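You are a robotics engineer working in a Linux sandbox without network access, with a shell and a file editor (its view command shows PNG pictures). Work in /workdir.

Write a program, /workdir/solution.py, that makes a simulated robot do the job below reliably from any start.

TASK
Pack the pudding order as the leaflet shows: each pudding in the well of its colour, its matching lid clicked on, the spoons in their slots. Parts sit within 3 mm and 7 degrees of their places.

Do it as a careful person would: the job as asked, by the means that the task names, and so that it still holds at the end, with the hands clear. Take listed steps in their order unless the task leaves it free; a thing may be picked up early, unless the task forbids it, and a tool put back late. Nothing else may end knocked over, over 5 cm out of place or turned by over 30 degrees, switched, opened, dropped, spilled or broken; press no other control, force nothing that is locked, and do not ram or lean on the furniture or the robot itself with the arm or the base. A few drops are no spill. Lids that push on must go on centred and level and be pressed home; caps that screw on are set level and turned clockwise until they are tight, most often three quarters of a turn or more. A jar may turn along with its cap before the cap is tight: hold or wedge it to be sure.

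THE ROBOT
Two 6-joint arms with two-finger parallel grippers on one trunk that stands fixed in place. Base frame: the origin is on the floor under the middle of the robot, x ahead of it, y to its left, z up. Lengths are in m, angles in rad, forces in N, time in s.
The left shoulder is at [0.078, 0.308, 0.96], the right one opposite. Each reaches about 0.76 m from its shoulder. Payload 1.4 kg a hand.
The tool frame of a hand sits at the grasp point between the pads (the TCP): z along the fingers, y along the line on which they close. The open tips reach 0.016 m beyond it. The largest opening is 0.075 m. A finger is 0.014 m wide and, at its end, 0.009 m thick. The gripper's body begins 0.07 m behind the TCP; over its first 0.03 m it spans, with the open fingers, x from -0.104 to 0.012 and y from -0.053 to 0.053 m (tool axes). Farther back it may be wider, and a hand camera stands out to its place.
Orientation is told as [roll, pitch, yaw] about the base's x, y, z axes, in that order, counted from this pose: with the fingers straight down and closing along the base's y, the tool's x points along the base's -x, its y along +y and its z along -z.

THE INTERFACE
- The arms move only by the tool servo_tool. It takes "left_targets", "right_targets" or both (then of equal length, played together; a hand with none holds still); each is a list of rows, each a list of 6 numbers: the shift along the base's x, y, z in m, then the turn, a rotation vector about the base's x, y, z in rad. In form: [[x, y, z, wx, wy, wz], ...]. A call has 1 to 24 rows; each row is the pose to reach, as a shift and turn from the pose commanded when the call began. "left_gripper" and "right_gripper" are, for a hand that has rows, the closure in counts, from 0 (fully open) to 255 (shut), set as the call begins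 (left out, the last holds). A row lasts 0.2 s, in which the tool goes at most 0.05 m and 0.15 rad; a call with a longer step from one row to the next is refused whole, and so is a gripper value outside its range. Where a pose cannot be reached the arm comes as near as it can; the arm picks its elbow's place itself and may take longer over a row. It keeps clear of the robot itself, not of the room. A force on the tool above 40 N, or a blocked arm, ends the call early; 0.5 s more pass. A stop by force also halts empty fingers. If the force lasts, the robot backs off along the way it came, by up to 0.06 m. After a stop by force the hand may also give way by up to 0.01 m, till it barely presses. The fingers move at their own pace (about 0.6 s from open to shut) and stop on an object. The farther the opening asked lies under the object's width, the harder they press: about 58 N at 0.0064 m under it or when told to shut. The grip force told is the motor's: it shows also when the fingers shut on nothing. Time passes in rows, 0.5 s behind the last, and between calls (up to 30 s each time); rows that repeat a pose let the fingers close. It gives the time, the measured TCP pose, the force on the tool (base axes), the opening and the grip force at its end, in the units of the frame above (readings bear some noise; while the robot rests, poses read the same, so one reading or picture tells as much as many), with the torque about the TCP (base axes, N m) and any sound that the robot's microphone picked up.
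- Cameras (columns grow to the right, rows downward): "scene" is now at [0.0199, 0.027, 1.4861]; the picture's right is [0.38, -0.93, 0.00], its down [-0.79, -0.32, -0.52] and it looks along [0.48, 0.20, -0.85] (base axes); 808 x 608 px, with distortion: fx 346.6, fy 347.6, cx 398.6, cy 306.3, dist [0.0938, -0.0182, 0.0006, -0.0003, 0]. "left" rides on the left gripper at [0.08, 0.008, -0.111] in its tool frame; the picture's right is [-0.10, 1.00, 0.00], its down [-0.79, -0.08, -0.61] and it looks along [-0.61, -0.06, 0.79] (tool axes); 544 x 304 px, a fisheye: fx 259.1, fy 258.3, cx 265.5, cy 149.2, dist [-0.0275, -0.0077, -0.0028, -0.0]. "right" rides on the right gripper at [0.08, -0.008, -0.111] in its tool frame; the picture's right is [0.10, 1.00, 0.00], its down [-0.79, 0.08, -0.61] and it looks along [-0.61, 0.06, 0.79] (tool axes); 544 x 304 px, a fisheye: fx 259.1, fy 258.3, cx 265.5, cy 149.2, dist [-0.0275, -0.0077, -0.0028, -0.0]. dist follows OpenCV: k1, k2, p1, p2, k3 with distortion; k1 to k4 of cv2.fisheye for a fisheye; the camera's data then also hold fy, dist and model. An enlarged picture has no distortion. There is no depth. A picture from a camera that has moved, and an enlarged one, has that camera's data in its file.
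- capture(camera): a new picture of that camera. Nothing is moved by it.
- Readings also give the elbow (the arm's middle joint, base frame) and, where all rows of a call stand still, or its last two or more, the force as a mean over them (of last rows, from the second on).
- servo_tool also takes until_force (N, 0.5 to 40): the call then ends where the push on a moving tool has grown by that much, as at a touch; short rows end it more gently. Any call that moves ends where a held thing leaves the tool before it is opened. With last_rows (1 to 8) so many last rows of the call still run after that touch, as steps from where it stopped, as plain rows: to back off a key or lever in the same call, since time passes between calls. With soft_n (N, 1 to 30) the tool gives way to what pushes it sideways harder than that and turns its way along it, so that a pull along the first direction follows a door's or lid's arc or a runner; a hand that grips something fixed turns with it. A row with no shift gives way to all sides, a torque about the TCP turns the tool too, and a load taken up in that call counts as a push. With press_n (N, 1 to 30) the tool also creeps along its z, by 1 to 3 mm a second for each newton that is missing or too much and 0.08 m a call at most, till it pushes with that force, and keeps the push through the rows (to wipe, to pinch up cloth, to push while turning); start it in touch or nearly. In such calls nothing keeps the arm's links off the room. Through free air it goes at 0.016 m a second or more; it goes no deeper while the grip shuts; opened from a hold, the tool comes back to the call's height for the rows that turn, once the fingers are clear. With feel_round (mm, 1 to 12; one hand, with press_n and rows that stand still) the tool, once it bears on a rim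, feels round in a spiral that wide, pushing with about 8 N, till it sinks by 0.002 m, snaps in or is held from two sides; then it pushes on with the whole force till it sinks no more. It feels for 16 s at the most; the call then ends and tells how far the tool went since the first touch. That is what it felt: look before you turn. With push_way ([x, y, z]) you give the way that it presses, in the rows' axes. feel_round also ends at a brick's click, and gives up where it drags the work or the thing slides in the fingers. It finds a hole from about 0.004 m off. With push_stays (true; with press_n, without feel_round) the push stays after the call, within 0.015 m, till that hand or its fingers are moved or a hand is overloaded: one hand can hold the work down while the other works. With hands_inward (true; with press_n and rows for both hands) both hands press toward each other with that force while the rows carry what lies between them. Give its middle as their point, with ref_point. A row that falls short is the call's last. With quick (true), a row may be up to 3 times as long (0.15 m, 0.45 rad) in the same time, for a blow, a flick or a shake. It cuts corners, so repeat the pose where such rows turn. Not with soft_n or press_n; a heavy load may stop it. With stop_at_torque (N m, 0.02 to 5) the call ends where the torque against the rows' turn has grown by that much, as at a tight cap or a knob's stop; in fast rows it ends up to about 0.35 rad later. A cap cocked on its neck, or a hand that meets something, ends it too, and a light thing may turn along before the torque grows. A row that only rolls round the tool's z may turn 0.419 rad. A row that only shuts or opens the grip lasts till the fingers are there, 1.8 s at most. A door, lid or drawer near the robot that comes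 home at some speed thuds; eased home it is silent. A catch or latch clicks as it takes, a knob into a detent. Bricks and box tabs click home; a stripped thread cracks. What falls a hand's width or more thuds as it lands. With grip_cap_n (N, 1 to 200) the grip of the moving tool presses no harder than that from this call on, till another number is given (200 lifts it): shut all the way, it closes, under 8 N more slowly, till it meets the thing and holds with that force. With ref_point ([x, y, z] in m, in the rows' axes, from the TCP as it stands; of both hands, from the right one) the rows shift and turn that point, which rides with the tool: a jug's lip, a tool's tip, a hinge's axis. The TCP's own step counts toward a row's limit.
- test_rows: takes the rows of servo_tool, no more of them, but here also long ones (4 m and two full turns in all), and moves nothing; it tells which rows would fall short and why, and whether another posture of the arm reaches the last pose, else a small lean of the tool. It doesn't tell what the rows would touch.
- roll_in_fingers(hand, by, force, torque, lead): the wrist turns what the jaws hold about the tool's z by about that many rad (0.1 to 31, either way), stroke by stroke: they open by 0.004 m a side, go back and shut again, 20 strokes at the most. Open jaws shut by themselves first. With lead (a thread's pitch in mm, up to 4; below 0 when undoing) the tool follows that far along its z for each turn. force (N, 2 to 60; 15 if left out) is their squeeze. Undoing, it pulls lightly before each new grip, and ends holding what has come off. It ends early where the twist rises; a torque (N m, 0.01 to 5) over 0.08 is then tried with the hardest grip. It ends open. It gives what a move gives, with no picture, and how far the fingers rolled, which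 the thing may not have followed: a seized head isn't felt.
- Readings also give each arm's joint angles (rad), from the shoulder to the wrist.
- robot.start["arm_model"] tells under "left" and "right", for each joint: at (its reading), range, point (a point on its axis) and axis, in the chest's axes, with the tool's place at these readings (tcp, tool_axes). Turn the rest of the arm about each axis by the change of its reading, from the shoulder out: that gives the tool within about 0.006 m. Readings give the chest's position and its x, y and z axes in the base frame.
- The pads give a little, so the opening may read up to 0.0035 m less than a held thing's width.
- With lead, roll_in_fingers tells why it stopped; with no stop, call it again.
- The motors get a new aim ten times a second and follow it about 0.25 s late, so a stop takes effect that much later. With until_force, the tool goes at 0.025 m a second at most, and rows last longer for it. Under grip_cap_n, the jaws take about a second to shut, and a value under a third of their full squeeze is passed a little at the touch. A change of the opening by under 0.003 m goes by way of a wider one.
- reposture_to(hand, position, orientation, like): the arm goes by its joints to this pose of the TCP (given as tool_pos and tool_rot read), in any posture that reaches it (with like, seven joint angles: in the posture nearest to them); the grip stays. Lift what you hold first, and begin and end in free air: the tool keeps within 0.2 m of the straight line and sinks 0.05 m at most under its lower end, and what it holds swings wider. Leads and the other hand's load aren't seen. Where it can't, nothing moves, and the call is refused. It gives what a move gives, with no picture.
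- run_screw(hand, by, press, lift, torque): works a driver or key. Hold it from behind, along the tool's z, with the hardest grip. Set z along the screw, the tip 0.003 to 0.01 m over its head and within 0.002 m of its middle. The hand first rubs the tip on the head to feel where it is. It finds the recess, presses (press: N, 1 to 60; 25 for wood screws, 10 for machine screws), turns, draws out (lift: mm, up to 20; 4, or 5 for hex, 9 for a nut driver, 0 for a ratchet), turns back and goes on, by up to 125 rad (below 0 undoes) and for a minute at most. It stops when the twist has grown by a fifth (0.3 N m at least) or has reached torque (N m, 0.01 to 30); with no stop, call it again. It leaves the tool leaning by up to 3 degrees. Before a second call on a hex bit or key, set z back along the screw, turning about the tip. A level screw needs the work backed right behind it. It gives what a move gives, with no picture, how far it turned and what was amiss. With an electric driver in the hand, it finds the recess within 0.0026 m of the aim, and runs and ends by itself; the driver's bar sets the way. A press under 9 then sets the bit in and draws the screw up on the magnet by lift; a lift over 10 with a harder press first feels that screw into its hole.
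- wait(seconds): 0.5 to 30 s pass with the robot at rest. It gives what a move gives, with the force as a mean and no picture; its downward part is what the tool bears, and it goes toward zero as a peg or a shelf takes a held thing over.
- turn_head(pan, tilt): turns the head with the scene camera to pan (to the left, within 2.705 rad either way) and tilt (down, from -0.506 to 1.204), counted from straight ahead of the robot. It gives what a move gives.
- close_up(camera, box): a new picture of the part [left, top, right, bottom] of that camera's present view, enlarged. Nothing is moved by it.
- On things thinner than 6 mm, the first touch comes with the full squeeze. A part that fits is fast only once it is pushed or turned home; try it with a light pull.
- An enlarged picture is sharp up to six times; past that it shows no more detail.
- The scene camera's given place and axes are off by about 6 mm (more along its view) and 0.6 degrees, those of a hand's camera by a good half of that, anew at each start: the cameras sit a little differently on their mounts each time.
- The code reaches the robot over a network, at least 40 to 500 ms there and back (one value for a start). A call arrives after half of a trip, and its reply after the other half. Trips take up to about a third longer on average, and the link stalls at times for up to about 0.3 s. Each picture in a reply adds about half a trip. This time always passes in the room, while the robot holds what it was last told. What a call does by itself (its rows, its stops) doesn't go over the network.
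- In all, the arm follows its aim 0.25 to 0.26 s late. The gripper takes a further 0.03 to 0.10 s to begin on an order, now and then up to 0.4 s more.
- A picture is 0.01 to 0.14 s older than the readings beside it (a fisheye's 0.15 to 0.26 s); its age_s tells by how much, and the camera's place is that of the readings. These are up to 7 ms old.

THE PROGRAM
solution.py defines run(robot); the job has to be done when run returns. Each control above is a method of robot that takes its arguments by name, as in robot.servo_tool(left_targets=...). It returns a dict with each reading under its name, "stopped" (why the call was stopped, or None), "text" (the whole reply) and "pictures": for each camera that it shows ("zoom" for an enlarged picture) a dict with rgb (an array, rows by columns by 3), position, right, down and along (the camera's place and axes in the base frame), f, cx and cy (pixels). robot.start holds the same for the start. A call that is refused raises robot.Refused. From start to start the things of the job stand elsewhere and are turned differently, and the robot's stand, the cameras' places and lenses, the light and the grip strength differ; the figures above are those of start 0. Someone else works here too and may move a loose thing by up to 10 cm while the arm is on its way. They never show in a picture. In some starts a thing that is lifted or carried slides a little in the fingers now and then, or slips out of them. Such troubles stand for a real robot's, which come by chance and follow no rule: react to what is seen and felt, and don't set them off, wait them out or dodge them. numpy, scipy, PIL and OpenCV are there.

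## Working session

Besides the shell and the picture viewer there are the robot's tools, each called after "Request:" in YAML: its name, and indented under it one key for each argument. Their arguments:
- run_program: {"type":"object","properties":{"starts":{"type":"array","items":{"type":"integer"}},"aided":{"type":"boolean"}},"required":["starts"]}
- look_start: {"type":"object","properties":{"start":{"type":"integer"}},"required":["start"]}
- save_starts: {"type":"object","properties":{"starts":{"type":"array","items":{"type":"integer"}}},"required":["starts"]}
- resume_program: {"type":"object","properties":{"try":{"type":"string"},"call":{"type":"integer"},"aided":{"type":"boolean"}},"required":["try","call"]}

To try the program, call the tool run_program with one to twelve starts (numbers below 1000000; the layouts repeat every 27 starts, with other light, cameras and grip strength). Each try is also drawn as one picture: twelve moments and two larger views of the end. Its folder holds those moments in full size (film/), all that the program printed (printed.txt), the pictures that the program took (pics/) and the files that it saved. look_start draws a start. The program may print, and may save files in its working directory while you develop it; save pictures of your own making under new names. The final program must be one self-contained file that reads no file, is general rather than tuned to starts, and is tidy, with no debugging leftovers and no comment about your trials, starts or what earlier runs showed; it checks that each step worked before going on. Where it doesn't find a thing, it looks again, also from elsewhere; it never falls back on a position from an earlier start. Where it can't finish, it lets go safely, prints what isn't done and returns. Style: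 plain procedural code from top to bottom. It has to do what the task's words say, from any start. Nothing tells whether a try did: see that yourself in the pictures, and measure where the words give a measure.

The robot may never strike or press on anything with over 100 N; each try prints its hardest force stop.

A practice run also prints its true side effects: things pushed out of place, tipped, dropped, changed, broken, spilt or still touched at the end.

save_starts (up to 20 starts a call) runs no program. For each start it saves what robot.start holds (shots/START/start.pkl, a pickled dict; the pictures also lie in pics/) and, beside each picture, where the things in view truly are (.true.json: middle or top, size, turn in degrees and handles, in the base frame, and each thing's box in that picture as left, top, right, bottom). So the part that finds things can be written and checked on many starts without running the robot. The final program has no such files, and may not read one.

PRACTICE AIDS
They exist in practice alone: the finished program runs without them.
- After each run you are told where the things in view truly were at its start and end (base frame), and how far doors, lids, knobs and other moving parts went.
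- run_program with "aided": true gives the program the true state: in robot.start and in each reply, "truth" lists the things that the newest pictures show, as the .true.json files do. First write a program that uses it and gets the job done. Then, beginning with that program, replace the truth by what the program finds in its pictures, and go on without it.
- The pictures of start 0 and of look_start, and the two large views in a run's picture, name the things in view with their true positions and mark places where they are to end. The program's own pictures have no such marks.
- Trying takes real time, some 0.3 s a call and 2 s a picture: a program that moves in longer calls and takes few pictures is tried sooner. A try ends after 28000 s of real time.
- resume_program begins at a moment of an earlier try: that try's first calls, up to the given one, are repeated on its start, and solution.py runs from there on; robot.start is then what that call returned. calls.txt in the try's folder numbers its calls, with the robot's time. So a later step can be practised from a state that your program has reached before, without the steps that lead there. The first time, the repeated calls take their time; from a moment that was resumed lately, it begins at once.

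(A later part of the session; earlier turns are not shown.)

View /workdir/runs/047_start390/film.png

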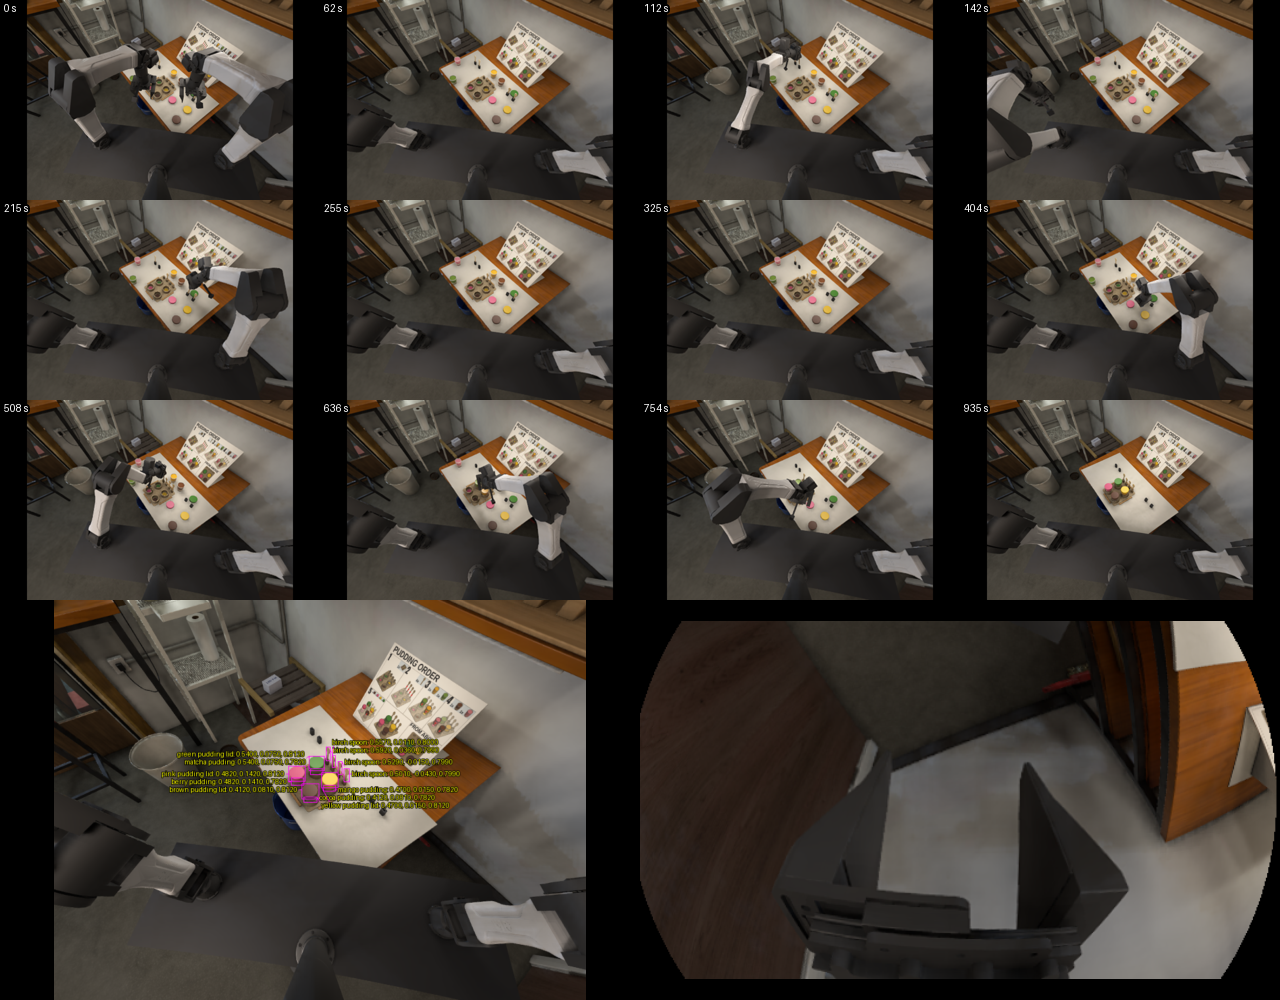

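View /workdir/runs/047_start390/pics/469_zoom.png

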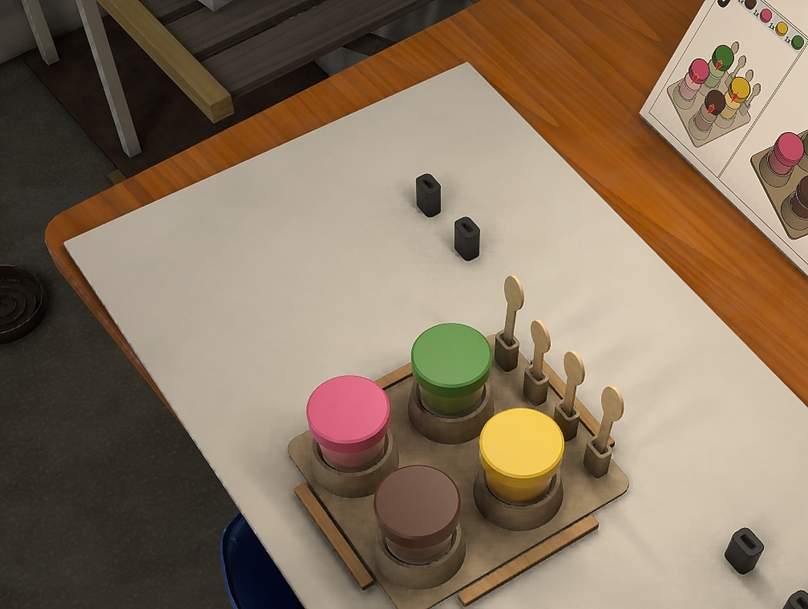

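```bash
cd /workdir && cat src/10_head.py && cat src/70_job.py
```

```text
"""Pack the pudding order in the leaflet's order: spoons, back puddings, front puddings, lids.

Every part is located by fitting a model of its edges to close-up pictures. The same fits tell how far
each hand truly is from its readings, so all goals are worked out as true poses (4x4 matrices in the
base frame) and turned into readings only when an arm moves. Things are named by pairs such as
("cup", "mango"), and world["poses"] holds the pose of each thing whose place is known.
"""
import collections
import functools
import itertools

import cv2
import numpy as np
from scipy.spatial.transform import Rotation

# The kit, in metres. A part's frame has its origin in the middle of its foot and z up. The carrier's x points
# from the wells to the spoon slots. The frames of the board and the table are that of the carrier as first found.
BOARD_Z, DECK_Z = 0.748, 0.895
BOARD_X, BOARD_Y, BOARD_MIDDLE = (-0.155, 0.265), (-0.38, 0.38), (0.055, 0.0, 0.0)
LEAFLET_X, SHELF_X, SHELF_Z = 0.30, 0.20, 1.243
FLOOR = 0.004
WELLS = {"matcha": (0.0255, 0.046), "mango": (0.0255, -0.046), "cocoa": (-0.0625, -0.046), "berry": (-0.0625, 0.046)}
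SLOTS = [(0.0873, y) for y in (0.06, 0.02, -0.02, -0.06)]
STANDS = [(0.13, y) for y in (0.24, 0.18, -0.18, -0.24)]
HEIGHT = {"cup": 0.060, "lid": 0.014, "spoon": 0.095, "well": 0.028, "slot": 0.032, "stand": 0.028, "plate": 0.009}
LID_SEAT = 0.053
PARTS, ROUND = ("spoon", "cup", "lid"), ("cup", "lid")
CARRIER = ("plate", "well", "slot")
PLATE, BOARD, TABLE, DECK = ("plate", "carrier"), ("board", "kit"), ("table", "room"), ("deck", "robot")
HOME = {"spoon": "slot", "cup": "well", "lid": "cup"}
ORDER = [("spoon", number) for number in range(4)] + [(kind, flavour) for kind in ("cup", "lid") for flavour in WELLS]

# Solid shapes as stacks of rounded blocks: half length, half width, corner radius, bore, bottom, top.
BLOCKS = {"cup": [(0, 0, 0.023, 0, 0, 0.02), (0, 0, 0.025, 0, 0.02, 0.045), (0, 0, 0.027, 0, 0.045, 0.06)],
          "lid": [(0, 0, 0.03, 0, 0, 0.014)],
          "spoon": [(0, 0.003, 0.0015, 0, 0, 0.066), (0, 0.0095, 0.0015, 0, 0.066, 0.095)],
          "well": [(0, 0, 0.033, 0.0228, 0, 0.015), (0, 0, 0.031, 0.0228, 0.015, 0.028)],
          "slot": [(0.0035, 0.0068, 0.003, 0, 0, 0.032)],
          "stand": [(0.0045, 0.0078, 0.003, 0, 0, 0.028)],
          "plate": [(0.115, 0.103, 0, 0, 0, 0.009)],
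          "deck": [(0.16, 0.43, 0, 0, 0, DECK_Z)],
          "base": [(0, 0, 0.08, 0, -0.1, 0.045)]}

# Colours as the logarithm of red, green and blue over those of the board.
COLOURS = {("cup", "matcha"): (-0.52, -0.30, -0.97), ("cup", "mango"): (0.06, -0.16, -1.22),
           ("cup", "berry"): (-0.08, -0.49, -0.33), ("cup", "cocoa"): (-0.55, -0.91, -1.16),
           ("lid", "matcha"): (-0.84, -0.35, -1.01), ("lid", "mango"): (0.09, -0.10, -1.09),
           ("lid", "berry"): (0.10, -0.61, -0.26), ("lid", "cocoa"): (-0.70, -0.98, -1.08),
           ("well", "matcha"): (-1.03, -0.69, -1.15), ("well", "mango"): (-0.22, -0.40, -1.25),
           ("well", "berry"): (-0.37, -1.00, -0.72), ("well", "cocoa"): (-1.01, -1.24, -1.34),
           PLATE: (-0.19, -0.28, -0.44)}

# The arm: link lengths, the wrist's place in the tool frame, the joints' ranges and how far off they may read.
ARMS = ("left", "right")
ARM_BASE = {"left": np.array([0.06, 0.3, 0.96]), "right": np.array([0.06, -0.3, 0.96])}
SHOULDER_OUT, UPPER_ARM, FOREARM, WRIST_LINK = 0.02, 0.264, 0.2522, 0.074
WRIST_IN_TOOL, CAMERA_IN_TOOL = np.array([-0.044, 0.0, -0.166]), np.array([0.08, 0.0, -0.111])
JOINT_LOW = np.array([-2.5, -1.536, 0.035, -1.536, -1.536, -2.059])
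JOINT_HIGH = np.array([2.5, 2.059, 3.054, 1.536, 1.536, 2.059])
JOINT_DOUBT = np.array([0.008, 0.011, 0.017, 0.047, 0.028, 0.035])
RESTING_PLACE = np.array([0.25, 0.0, 0.01])
FULL_OPENING, EMPTY_OPENING = 0.075, 0.0009
LIGHT_GRIP, FULL_GRIP = 18, 200
POINTING_DOWN = np.diag([-1.0, 1.0, -1.0])
UP = np.array([0.0, 0.0, 1.0])


# ---------------------------------------------------------------- poses

def turn(vector):
    return Rotation.from_rotvec(vector).as_matrix()


def turn_vector(matrix):
    return Rotation.from_matrix(matrix).as_rotvec()


def length(vectors):
    return np.linalg.norm(vectors, axis=-1)


def unit(vectors):
    return vectors / (length(vectors)[..., None] + 1e-12)


def wrapped(angle):
    return (angle + np.pi) % (2 * np.pi) - np.pi


def pose_of(position=(0, 0, 0), axes=np.eye(3)):
    pose = np.eye(4)
    pose[:3, :3], pose[:3, 3] = axes, position
    return pose


def squared_up(pose):
    return pose_of(pose[:3, 3], turn(turn_vector(pose[:3, :3])))


def spin(angle):
    return pose_of(axes=turn(UP * angle))


def inverse(pose):
    return pose_of(-pose[:3, 3] @ pose[:3, :3], pose[:3, :3].T)


def placed(pose, points):
    return np.asarray(points) @ pose[:3, :3].T + pose[:3, 3]


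def seen_from(pose, points):
    return (points - pose[:3, 3]) @ pose[:3, :3]


def shifted(poses, shift):
    poses = poses.copy()
    poses[..., :3, 3] += shift
    return poses


def nudged(poses, twists):
    """The poses after a shift and a turn about their own origins, both in base axes."""
    poses = shifted(poses, twists[..., :3])
    poses[..., :3, :3] = turn(twists[..., 3:]) @ poses[..., :3, :3]
    return poses


def twist_between(start, end):
    return np.r_[end[:3, 3] - start[:3, 3], turn_vector(end[:3, :3] @ start[:3, :3].T)]


def heading(pose):
    return np.arctan2(-pose[0, 1], pose[1, 1])


def lean(pose):
    return np.arccos(np.clip(pose[2, 2], -1, 1))


def tool_axes(yaw, tilt):
    """Fingers down, then tilted forward about the line on which they close, then turned about the vertical."""
    return turn(UP * yaw) @ turn([0, -tilt, 0]) @ POINTING_DOWN


def named(poses, *kinds):
    return [name for name in poses if name[0] in kinds]


def middle(poses, name):
    return placed(poses[name], UP * HEIGHT.get(name[0], 0) / 2)


def site_in(poses, holder):
    """A site is a pose for a part and what holds it there; None stands for the board."""
    height = {"stand": 0.0, "slot": FLOOR, "well": FLOOR, "cup": LID_SEAT}[holder[0]]
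    return {"pose": poses[holder] @ pose_of(UP * height), "holder": holder}


def site_on_board(place):
    return {"pose": pose_of([*place[:2], BOARD_Z]), "holder": None}


# ---------------------------------------------------------------- picking and placing

def corners_of(pose, kind):
    half = 0.012 if kind == "spoon" else 0.03
    return placed(pose, [(x, y, z) for x in (-half, half) for y in (-half, half) for z in (0, HEIGHT[kind])])


def release(robot, world, station):
    """Open the fingers a little and draw the hand back."""
    arm = station["arm"]
    world[arm]["holds"] = None
    servo(robot, world, arm, [np.zeros(6)], opening_for(station["grasp"], PUT_MARGIN), grip_cap_n=FULL_GRIP)
    glide(robot, world, arm, [shifted(world["poses"]["hand", arm], station["way"] * 0.05)], speed=0.1)


def pick(robot, world, name, station):
    """Check the part from close by, move in and close the fingers on it."""
    arm, grasp, hand, poses = station["arm"], station["grasp"], world[station["arm"]], world["poses"]
    planned, standoff = poses[name], 0.06 if name[0] == "lid" else 0.045

    def tool(distance):
        return shifted(poses[name] @ station["turn"] @ grasp["tool"], station["way"] * distance)

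    expected = strain(world, arm, tool(0)[None])[0]
    travel(robot, world, arm, tool(standoff), opening_for(grasp, PICK_MARGIN))
    for _ in range(3):
        if name not in look(robot, world, arm, corners_of(poses[name], name[0]), name):
            forget(world, name)
            raise Setback("it is not where it was seen")
        if length(poses[name][:3, 3] - planned[:3, 3]) > 0.012:
            raise Setback("it has been moved")
        if strain(world, arm, tool(0)[None])[0] > min(1.0, max(0.75, expected + 0.15)):
            raise Setback("it is a farther stretch than it seemed")
        off = twist_between(poses["hand", arm], tool(standoff))
        if length(np.cross(off[:3], station["way"])) < 0.01 and length(off[3:]) < 0.04:
            break
        glide(robot, world, arm, [tool(standoff)])

    # A stretched arm moves by fits and starts, so it goes in a few corrected steps and looks once more.
    steps = (0.035, 0.024, 0.012) if strain(world, arm, tool(0)[None])[0] > 0.4 else ()
    glide(robot, world, arm, [tool(0.035)] + [tool(0.002)] * (not steps), speed=0.08)
    for distance in steps:
        home_in(robot, world, arm, tool(distance), 0.004)
    if steps:
        look(robot, world, arm, corners_of(poses[name], name[0]), name)
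    if length(home_in(robot, world, arm, tool(0), 0.0025) / (0.005, 0.005, 0.007)) > 1:
        raise Setback("the fingers do not get to it")
    grip = inverse(poses["hand", arm]) @ poses[name] @ station["turn"]
    servo(robot, world, arm, [np.zeros(6)], 0.0, grip_cap_n=grasp["force"])
    if hand["opening"] < EMPTY_OPENING or abs(hand["opening"] - grasp["width"]) > 0.006:
        raise Setback("the fingers did not close on it")
    grip[1, 3] -= placed(grip, grasp["tool"][:3, 3])[1]
    hand.update({"holds": name, "grip": grip, "held width": hand["opening"]})
    world["holder"][name] = ("hand", arm)
    world["snapped"].discard(name)


def lift(robot, world, station):
    """Draw the held part straight up from its site, in corrected steps as long as it could jam. The soft arm drifts
    inward as it pulls, which can wedge a spoon; more pull would only jerk it, so the hand eases outward instead."""
    arm, poses, site = station["arm"], world["poses"], station["site"]
    name, depth, start = world[arm]["holds"], depth_in(site["holder"]), poses["hand", arm]
    outward, behind = unit((start[:3, 3] - ARM_BASE[arm]) * (1, 1, 0)), np.zeros(3)
    for _ in range(10):
        height = poses[name][2, 3] - site["pose"][2, 3]
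        if height > depth + 0.008:
            return
        step = UP * (0.02 if height < depth - 0.015 else depth + 0.022 - height)
        if name[0] == "spoon" and behind[2] > 0.014 and height < depth - 0.004:
            step = 0.003 * (UP + outward)
        goal = shifted(start, UP * (poses["hand", arm][2, 3] - start[2, 3]) + step)
        glide(robot, world, arm, [goal], speed=0.08)
        behind += (goal - poses["hand", arm])[:3, 3]
    push(robot, world, arm, -unit(behind), length(behind))
    raise Setback("it does not come free")


def press_home(robot, world, arm, name, seat):
    """Lower the held part onto its seat, press lightly and ease off again. Tells whether it got there. A spoon
    that catches would turn in the fingers and wedge, so it is hardly pressed; once half in, it drops by itself."""
    must_snap = name[0] == "lid" and seat[2, 3] > BOARD_Z + LID_SEAT
    limit, enough = (0.011, 0.014) if name[0] == "spoon" else (0.04 if must_snap else 0.025, 0.007)
    pressing = 0.0
    for _ in range(10):
        off = seat[:3, 3] - world["poses"][name][:3, 3]
        arrived = name in world["snapped"] if must_snap else off[2] > -0.003 and pressing > 0.004
        if arrived or pressing > limit - 0.004:
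            break
        distance = np.clip(0.01 - off[2], 0.004, limit - max(0, pressing))
        aside = 0.5 * off.clip(-0.002, 0.002) * (1, 1, 0) * (off[2] > -0.02 or pressing > 0.003)
        pressing += push(robot, world, arm, -UP, distance, aside)
    if pressing > 0.004:
        push(robot, world, arm, UP, pressing)
    return name in world["snapped"] if must_snap else world["poses"][name][2, 3] - seat[2, 3] < enough


def put(robot, world, name, station):
    """Carry the held part over a site, line it up by sight, press it in and let go."""
    arm, hand, poses, holder = station["arm"], world[station["arm"]], world["poses"], station["site"]["holder"]
    mouth, within = depth_in(holder), {"spoon": 0.001, "cup": 0.002, "lid": 0.001}[name[0]] if holder else 0.005
    # A tilted hand gives way forward when it meets something, so a spoon is aimed a little short.
    short = pose_of([0, -0.0018 * station["grasp"]["tool"][1, 2] * (name[0] == "spoon"), 0])

    def seat(height=0.0):
        return shifted((site_in(poses, holder) if holder else station["site"])["pose"] @ station["turn"], UP * height)

    def tool(height):
        return seat(mouth + height) @ short @ inverse(hand["grip"])

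    travel(robot, world, arm, tool(0.022))
    for attempt in range(10 if name[0] == "spoon" else 5):
        points = np.vstack([corners_of(poses[name], name[0]), ball(seat()[:3, 3], 0.04), ball(seat(-0.03)[:3, 3], 0.04)])
        hidden = not holder or not in_sight(poses, arm, holder)
        seen = look(robot, world, arm, np.vstack([points, ball(seat()[:3, 3], 0.08 * hidden)]), holder)
        off = twist_between(poses[name], seat(mouth) @ short)
        if name not in seen or not (hidden or holder in seen) or length(off[:2]) > 0.012 or length(off[3:]) > 0.06:
            glide(robot, world, arm, [tool(0.022 + 0.015 * (name not in seen) * (attempt % 2 == 0))], speed=0.1)
            continue
        if off[2] < -0.012 or length(off[:2] @ seat()[:2, :2] / (0.0014, 0.002)) > 1:
            if off[2] < -0.012:
                glide(robot, world, arm, [tool(0.008)], speed=0.06)
            home_in(robot, world, arm, tool(0.005), (within, within, 0.005), hand["grip"][:3, 3])
            if name[0] == "spoon":
                continue
        if press_home(robot, world, arm, name, seat()):
            poses[name], world["holder"][name] = seat(), holder
            return release(robot, world, station)
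        lift(robot, world, {**station, "site": {"pose": seat(0.004), "holder": holder}})
    raise Setback("it does not go into its place" if name in seen else "it is not seen in the hand")


def still_held(robot, world, arm):
    """Whether the hand still has its part. The pads may close all the way on a spoon, so that takes a look."""
    hand, name = world[arm], world[arm]["holds"]
    if name:
        take_readings(world, robot.wait(seconds=1))
        hand["held width"] = hand["opening"]
        if hand["opening"] < EMPTY_OPENING and name not in look(robot, world, arm, corners_of(world["poses"][name], name[0])):
            hand["holds"] = None
            forget(world, name)
    return bool(hand["holds"])


def set_down(robot, world, arm):
    """Lower the held part until it rests on whatever is below."""
    name, pressing = world[arm]["holds"], 0.0
    while pressing < 0.018 and world["poses"][name][2, 3] > BOARD_Z - 0.02:
        pressing += push(robot, world, arm, -UP, 0.012)
    push(robot, world, arm, UP, pressing)


def carry(robot, world, name, source, target):
    """Bring the held part to its target. If it will not go in, it is taken back to where it came from."""
    for station in (target, target, source):
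        try:
            lift(robot, world, source)
            put(robot, world, name, station)
        except Setback:
            if not still_held(robot, world, source["arm"]):
                raise
        else:
            if station is target:
                return
            raise Setback("it does not go into its place")
    set_down(robot, world, source["arm"])
    raise Setback("it goes neither into its place nor back")


def transfer(robot, world, plan):
    """Move a part as planned. Whatever happens, the hand ends up empty."""
    name, arm = plan["name"], plan["pick"]["arm"]
    try:
        pick(robot, world, name, plan["pick"])
        carry(robot, world, name, plan["pick"], plan["put"])
    except (Setback, robot.Refused):
        world["failed"].append((name, arm, id(plan["pick"]["grasp"])))
        if world[arm]["holds"]:
            forget(world, name)
        release(robot, world, plan["pick"])
        raise


def draw_board(robot, world, plan):
    """Draw the board by a stand, in small steps, until the carrier on it is seen to have come far enough."""
    stand, arm, way, poses = plan["name"], plan["pick"]["arm"], unit(plan["stroke"]), world["poses"]
    before, gone, pulled, pulling = dict(poses), 0.0, 0.0, 0.0

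    def follow_carrier():
        poses.update(on_moved_board(before, poses[PLATE] @ inverse(before[PLATE])))
        return (placed(poses[BOARD], BOARD_MIDDLE) - placed(before[BOARD], BOARD_MIDDLE)) @ way

    try:
        pick(robot, world, stand, plan["pick"])
        world["pulls"] += 1
        while pulled < 0.1 and pulling < 0.11:
            left = min(length(plan["stroke"]) - gone, MOST_DRIFT - drift(poses) if gone > 0.015 else np.inf)
            if left < 0.003:
                break
            distance = 0.008 if left > 0.012 else 0.004
            step = distance - push(robot, world, arm, way, distance)
            pulled, pulling = pulled + step, pulling + distance - step
            poses.update(on_moved_board(poses, pose_of(step * way)))
            fit_carrier(world, take_view(robot, world, "scene", ball(middle(poses, PLATE), 0.16)), poses[PLATE], 0.02)
            gone = follow_carrier()
        push(robot, world, arm, -way, pulling)
    finally:
        world["holder"].pop(stand, None)
        follow_carrier()
        release(robot, world, plan["pick"])
    park(robot, world, arm)
    find_carrier(robot, world)
    if follow_carrier() < 0.012:
        raise Setback("the board does not slide")


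# ---------------------------------------------------------------- the job

TOLERANCE, MEASURING_ERROR = 0.003, 0.0005
MOST_FAILURES = 5


def hover(robot, world, arm, place):
    """Bring the open hand to where its camera looks down at a place. Tells whether the arm has such a pose."""
    outward = unit((place - ARM_BASE[arm]) * (1, 1, 0))
    tools = np.array([pose_of(place + 0.17 * UP - (0.17 * np.tan(tilt + 0.38) - 0.035) * outward,
                              tool_axes(np.arctan2(outward[1], outward[0]), tilt)) for tilt in np.arange(-0.3, 0.8, 0.1)])
    usable = (strain(world, arm, tools) < 0.3) & (clearance(world["poses"], tools, hand_spheres(FULL_OPENING)) > 0.025)
    if usable.any():
        travel(robot, world, arm, tools[usable][0], FULL_OPENING)
    return usable.any()


def calibrate(robot, world, arm, name):
    """Before a hand's first job, measure how its camera sits and how far off it reads, at the carrier or the part."""
    for place in (middle(world["poses"], PLATE), world["poses"][name][:3, 3]):
        if hover(robot, world, arm, place):
            calibrate_mount(robot, world, arm)
            if look(robot, world, arm, ball(place, 0.11)):
                world[arm]["calibrated"] = True
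                return
    raise Setback(f"the {arm} hand does not find its bearings")


def search_by_hand(robot, world, wanted):
    """Look over the board with the hands' cameras for parts that the scene camera does not show."""
    poses = world["poses"]
    places = [placed(poses[BOARD], (x, y, 0)) for y in (-0.22, 0.22, 0.0) for x in (-0.08, 0.055, 0.19)]
    for place in places:
        if all(name in poses for name in wanted):
            return
        arm, other = sorted(ARMS, key=lambda side: length(place - ARM_BASE[side]))
        park(robot, world, other)
        if hover(robot, world, arm, place):
            look(robot, world, arm, ball(place, 0.14))
            view = take_view(robot, world, arm, ball(place, 0.17))
            for name in sorted(set(wanted) - set(poses), key=lambda part: part[0]):
                seek(world, [view], name)


def note_done(world, seen):
    """Count those of these parts as done that sit well within the tolerance. A spoon has play in its slot, and
    counts as done only as long as it does not lean beyond the tolerance."""
    poses = world["poses"]
    for name in named(seen, *PARTS):
        holder = world["holder"].get(name)
        if holder == ("cup", name[1]) and name in world["snapped"]:
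            world["done"].add(name)
        elif holder and (holder[0] == "slot" or holder == ("well", name[1])):
            off = length(middle(poses, name) - middle({name: site_in(poses, holder)["pose"]}, name))
            if off < TOLERANCE - MEASURING_ERROR and lean(poses[name]) < np.radians(6):
                world["done"].add(name)
            elif off > TOLERANCE + MEASURING_ERROR and name[0] == "spoon":
                world["done"].discard(name)


def take_stock(robot, world, failures):
    """Clear the view and find all parts. Gives those that can be packed next, in the leaflet's order."""
    def clear_view():
        for arm in ARMS:
            park(robot, world, arm)

    clear_view()
    note_done(world, survey(robot, world))
    missing = [name for name in ORDER if name not in world["poses"] and failures[name] < MOST_FAILURES]
    if missing:
        world["hidden"].update(missing)
        search_by_hand(robot, world, missing)
        failures.update(name for name in missing if name not in world["poses"])
        clear_view()
    return [name for name in ORDER if name not in world["done"] and failures[name] < MOST_FAILURES
            and (name[0] != "lid" or ("cup", name[1]) in world["done"])]


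def next_step(world, waiting):
    """The part to pack next, and its holder. The spoons are alike, so any of them may go into any slot."""
    name = waiting[0]
    spoons = [spoon for spoon in named(waiting, "spoon") if spoon in world["poses"]]
    if not spoons:
        return name, (HOME[name[0]], name[1])
    for spoon in spoons:
        if world["holder"][spoon] in named(world["poses"], "slot"):
            return spoon, world["holder"][spoon]
    return next_spoon(world, spoons, vacant(world, "slot"))


def pack(robot, world, name, holder):
    """Make the next move toward putting a part into its holder, and check the result."""
    if name not in world["poses"]:
        raise Setback("it is not found")
    plan = plan_step(world, name, holder)
    if plan["cost"] == np.inf:
        raise Setback("it is out of reach")
    if not world[plan["pick"]["arm"]]["calibrated"]:
        return calibrate(robot, world, plan["pick"]["arm"], plan["name"])
    if plan["name"][0] == "stand":
        return draw_board(robot, world, plan)
    transfer(robot, world, plan)
    if plan["put"]["site"]["holder"] == holder:
        note_done(world, look(robot, world, plan["put"]["arm"], corners_of(world["poses"][name], name[0]), name))
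        if name not in world["done"]:
            raise Setback("it is not seen to sit right")


def run(robot):
    world, failures = new_world(robot.start), collections.Counter()
    for _ in range(60):
        name = ("the", "survey")
        try:
            waiting = take_stock(robot, world, failures)
            if not waiting:
                break
            name, holder = next_step(world, waiting)
            pack(robot, world, name, holder)
        except (Setback, robot.Refused) as setback:
            print(*name, "-", setback)
            failures[name] += 1
            if failures["the", "survey"] >= MOST_FAILURES:
                break
    left = [f"{kind} {label}" for kind, label in ORDER if (kind, label) not in world["done"]]
    print("Not packed: " + ", ".join(left) if left else "The order is packed.")
```

```bash
cd /workdir && cat src/60_move.py
```

```text
# ---------------------------------------------------------------- moving

def servo(robot, world, arm, rows, opening=None, **options):
    hand = world[arm]
    if opening is not None:
        options[arm + "_gripper"] = int(round(255 * (1 - opening / FULL_OPENING)))
    reply = robot.servo_tool(**{arm + "_targets": np.asarray(rows).tolist()}, **options)
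    take_readings(world, reply)
    if "snap" in (reply.get("heard") or ""):
        world["snapped"].add(hand["holds"])
    if reply["stopped"]:
        raise Setback(f"the {arm} arm was stopped: {reply['stopped']}")
    if hand["holds"] and hand["opening"] < 0.5 * hand["held width"] - 0.0003:
        raise Setback("it has slipped in the fingers")


def between(arm, start, end, shares):
    """Tool poses on a line that is straight, but for a bend round the arm's own base. The yaw goes round the way
    that the wrist allows, and apart from the tilt."""
    def yaw(tool):
        outward = tool[:3, 3] - ARM_BASE[arm]
        azimuth = np.arctan2(outward[1], outward[0])
        return azimuth + wrapped(heading(tool) - azimuth)

    shares, swing = np.asarray(shares)[:, None], yaw(end) - yaw(start)
    twist = twist_between(start, nudged(end, np.r_[0, 0, 0, -swing * UP]))
    tools = nudged(nudged(np.tile(start, (len(shares), 1, 1)), shares * twist), shares * np.r_[0, 0, 0, swing * UP])
    tools = np.concatenate([tools, [start, end]])
    away = (tools[:, :3, 3] - ARM_BASE[arm]) * (1, 1, 0)
    room = length(away) + np.minimum(0, 0.07 + (tools[:, :3, :3] @ CAMERA_IN_TOOL * unit(away)).sum(1))
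    return shifted(tools, unit(away) * np.maximum(0, min(0.19, *room[-2:]) - room)[:, None])[:-2]


def path_through(world, arm, corners, speed):
    """Poses, a row apart, on straight lines through these corners. The path slows down at each corner and
    bends toward the shoulder where the arm would be stretched."""
    path = [world["poses"]["hand", arm]]
    for corner in corners:
        dense = between(arm, path[-1], corner, np.linspace(0, 1, 9))
        steps = np.array([twist_between(*pair) for pair in zip(dense, dense[1:])])
        count = int(np.ceil(10 * max(length(steps[:, :3]).max() / (0.2 * speed), length(steps[:, 3:]).max() / 0.14)))
        ramp = np.minimum(np.arange(1, count + 2), np.arange(count + 1, 0, -1)).clip(max=max(1, count / 5))
        path += [path[-1]] * (len(path) > 1) + list(between(arm, path[-1], corner, np.cumsum(ramp) / ramp.sum()))
    path = np.array(path)
    spare = arm_posture(arm, reading_for(world, arm, path))["spare"]
    from_ends = np.maximum(0, length(path[:, None, :3, 3] - path[[0, -1], :3, 3]) - 0.03)
    missing = (np.maximum(spare[[0, -1]], -0.001) + 0.3 * from_ends).min(1).clip(max=0.015) - spare
    path[1:] = shifted(path, 1.1 * np.maximum(0, missing)[:, None] * unit((ARM_BASE[arm] - path[:, :3, 3]) * (1, 1, 0)))[1:]
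    return path


def glide(robot, world, arm, corners, opening=None, speed=0.22):
    """Go through these poses. Tells whether the arm kept up."""
    path = reading_for(world, arm, path_through(world, arm, corners, speed))
    readings = [path[0]]
    for start, end in zip(path, path[1:]):
        step = twist_between(start, end)
        count = 1 + int(max(length(step[:3]) / 0.049, length(step[3:]) / 0.148))
        readings += [nudged(start, step * (part + 1) / count) for part in range(count)]
    for first in range(0, len(readings) - 1, 21):
        rows = [twist_between(readings[first], row) for row in readings[first + 1:first + 22]]
        servo(robot, world, arm, rows, None if first else opening)
        behind = twist_between(world[arm]["reading"], readings[first + len(rows)])
        if length(behind[:3]) > 0.03 or length(behind[3:]) > 0.15:
            return False
    return True


def route(world, arm, goal, opening):
    """Corners of a way to a pose: up, across as low as is safe, and down."""
    poses, hand = world["poses"], world[arm]
    start, spheres = poses["hand", arm], hand_spheres(opening)
    if hand["holds"]:
        spheres = np.vstack([spheres, part_spheres(hand["holds"][0], hand["grip"])])
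    best = (np.inf, [goal])
    for level in np.arange(min(start[2, 3], goal[2, 3]), BOARD_Z + 0.28, 0.012):
        if level < best[0]:
            corners = [shifted(end, UP * (level - end[2, 3])) for end in (start, goal) if level > end[2, 3] + 0.005] + [goal]
            path = path_through(world, arm, corners, 0.07)
            gaps = clearance(poses, path, spheres, [hand["holds"]])
            aside = length(path[:, None, :2, 3] - path[[0, -1], :2, 3])
            wanted = np.where(path[:, 2, 3] > level - 0.006, 0.024, (gaps[[0, -1]] + 0.3 * aside).min(1).clip(max=0.024))
            cost = level + 20 * max(0, (wanted - gaps).max()) + 0.2 * max(0, strain(world, arm, path).max() - 0.9)
            best = min(best, (cost, corners), key=lambda option: option[0])
    return best[1]


def travel(robot, world, arm, goal, opening=None):
    for _ in range(3):
        if glide(robot, world, arm, route(world, arm, goal, max(world[arm]["opening"], opening or 0)), opening):
            return
    raise Setback(f"the {arm} arm does not get there")


def park(robot, world, arm):
    """Fold the arm away to its side, out of the other's way and of the scene camera's sight."""
    azimuth = np.radians(75) * np.sign(ARM_BASE[arm][1])
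    spot = pose_of(ARM_BASE[arm] + turn(UP * azimuth) @ [0.205, 0, -0.015], tool_axes(azimuth, 0.07))
    above = (world["poses"]["hand", arm] - spot)[:3, 3]
    if length(above) > 0.05:
        if above[2] > 0.015:
            glide(robot, world, arm, [shifted(world["poses"]["hand", arm], -above[2] * UP)])
        travel(robot, world, arm, spot)


def home_in(robot, world, arm, goal, within, point=(0, 0, 0)):
    """Correct the soft arm until a point of the tool frame is that near its place for the goal pose."""
    for rounds_left in range(5, -1, -1):
        tool = world["poses"]["hand", arm]
        off, twist = placed(goal, point) - placed(tool, point), twist_between(tool, goal)
        if not rounds_left or (length(off / within) < 1 and length(twist[3:]) < 0.025):
            return off
        twist[3:] *= 0.6
        twist[:3] = 0.8 * off - np.cross(twist[3:], tool[:3, :3] @ point)
        twist /= max(1, length(twist[:3]) / 0.01, length(twist[3:]) / 0.1)
        servo(robot, world, arm, [twist, twist])


def push(robot, world, arm, way, distance, aside=0):
    """Aim that far along a way, slowly. Gives how far the tool stays behind its aim, which is what it presses with."""
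    before, count = world[arm]["reading"][:3, 3], max(1, int(np.ceil(abs(distance) / 0.006)))
    servo(robot, world, arm, np.outer(np.arange(1, count + 1) / count, [*(distance * way + aside), 0, 0, 0]))
    return distance - (world[arm]["reading"][:3, 3] - before) @ way
```

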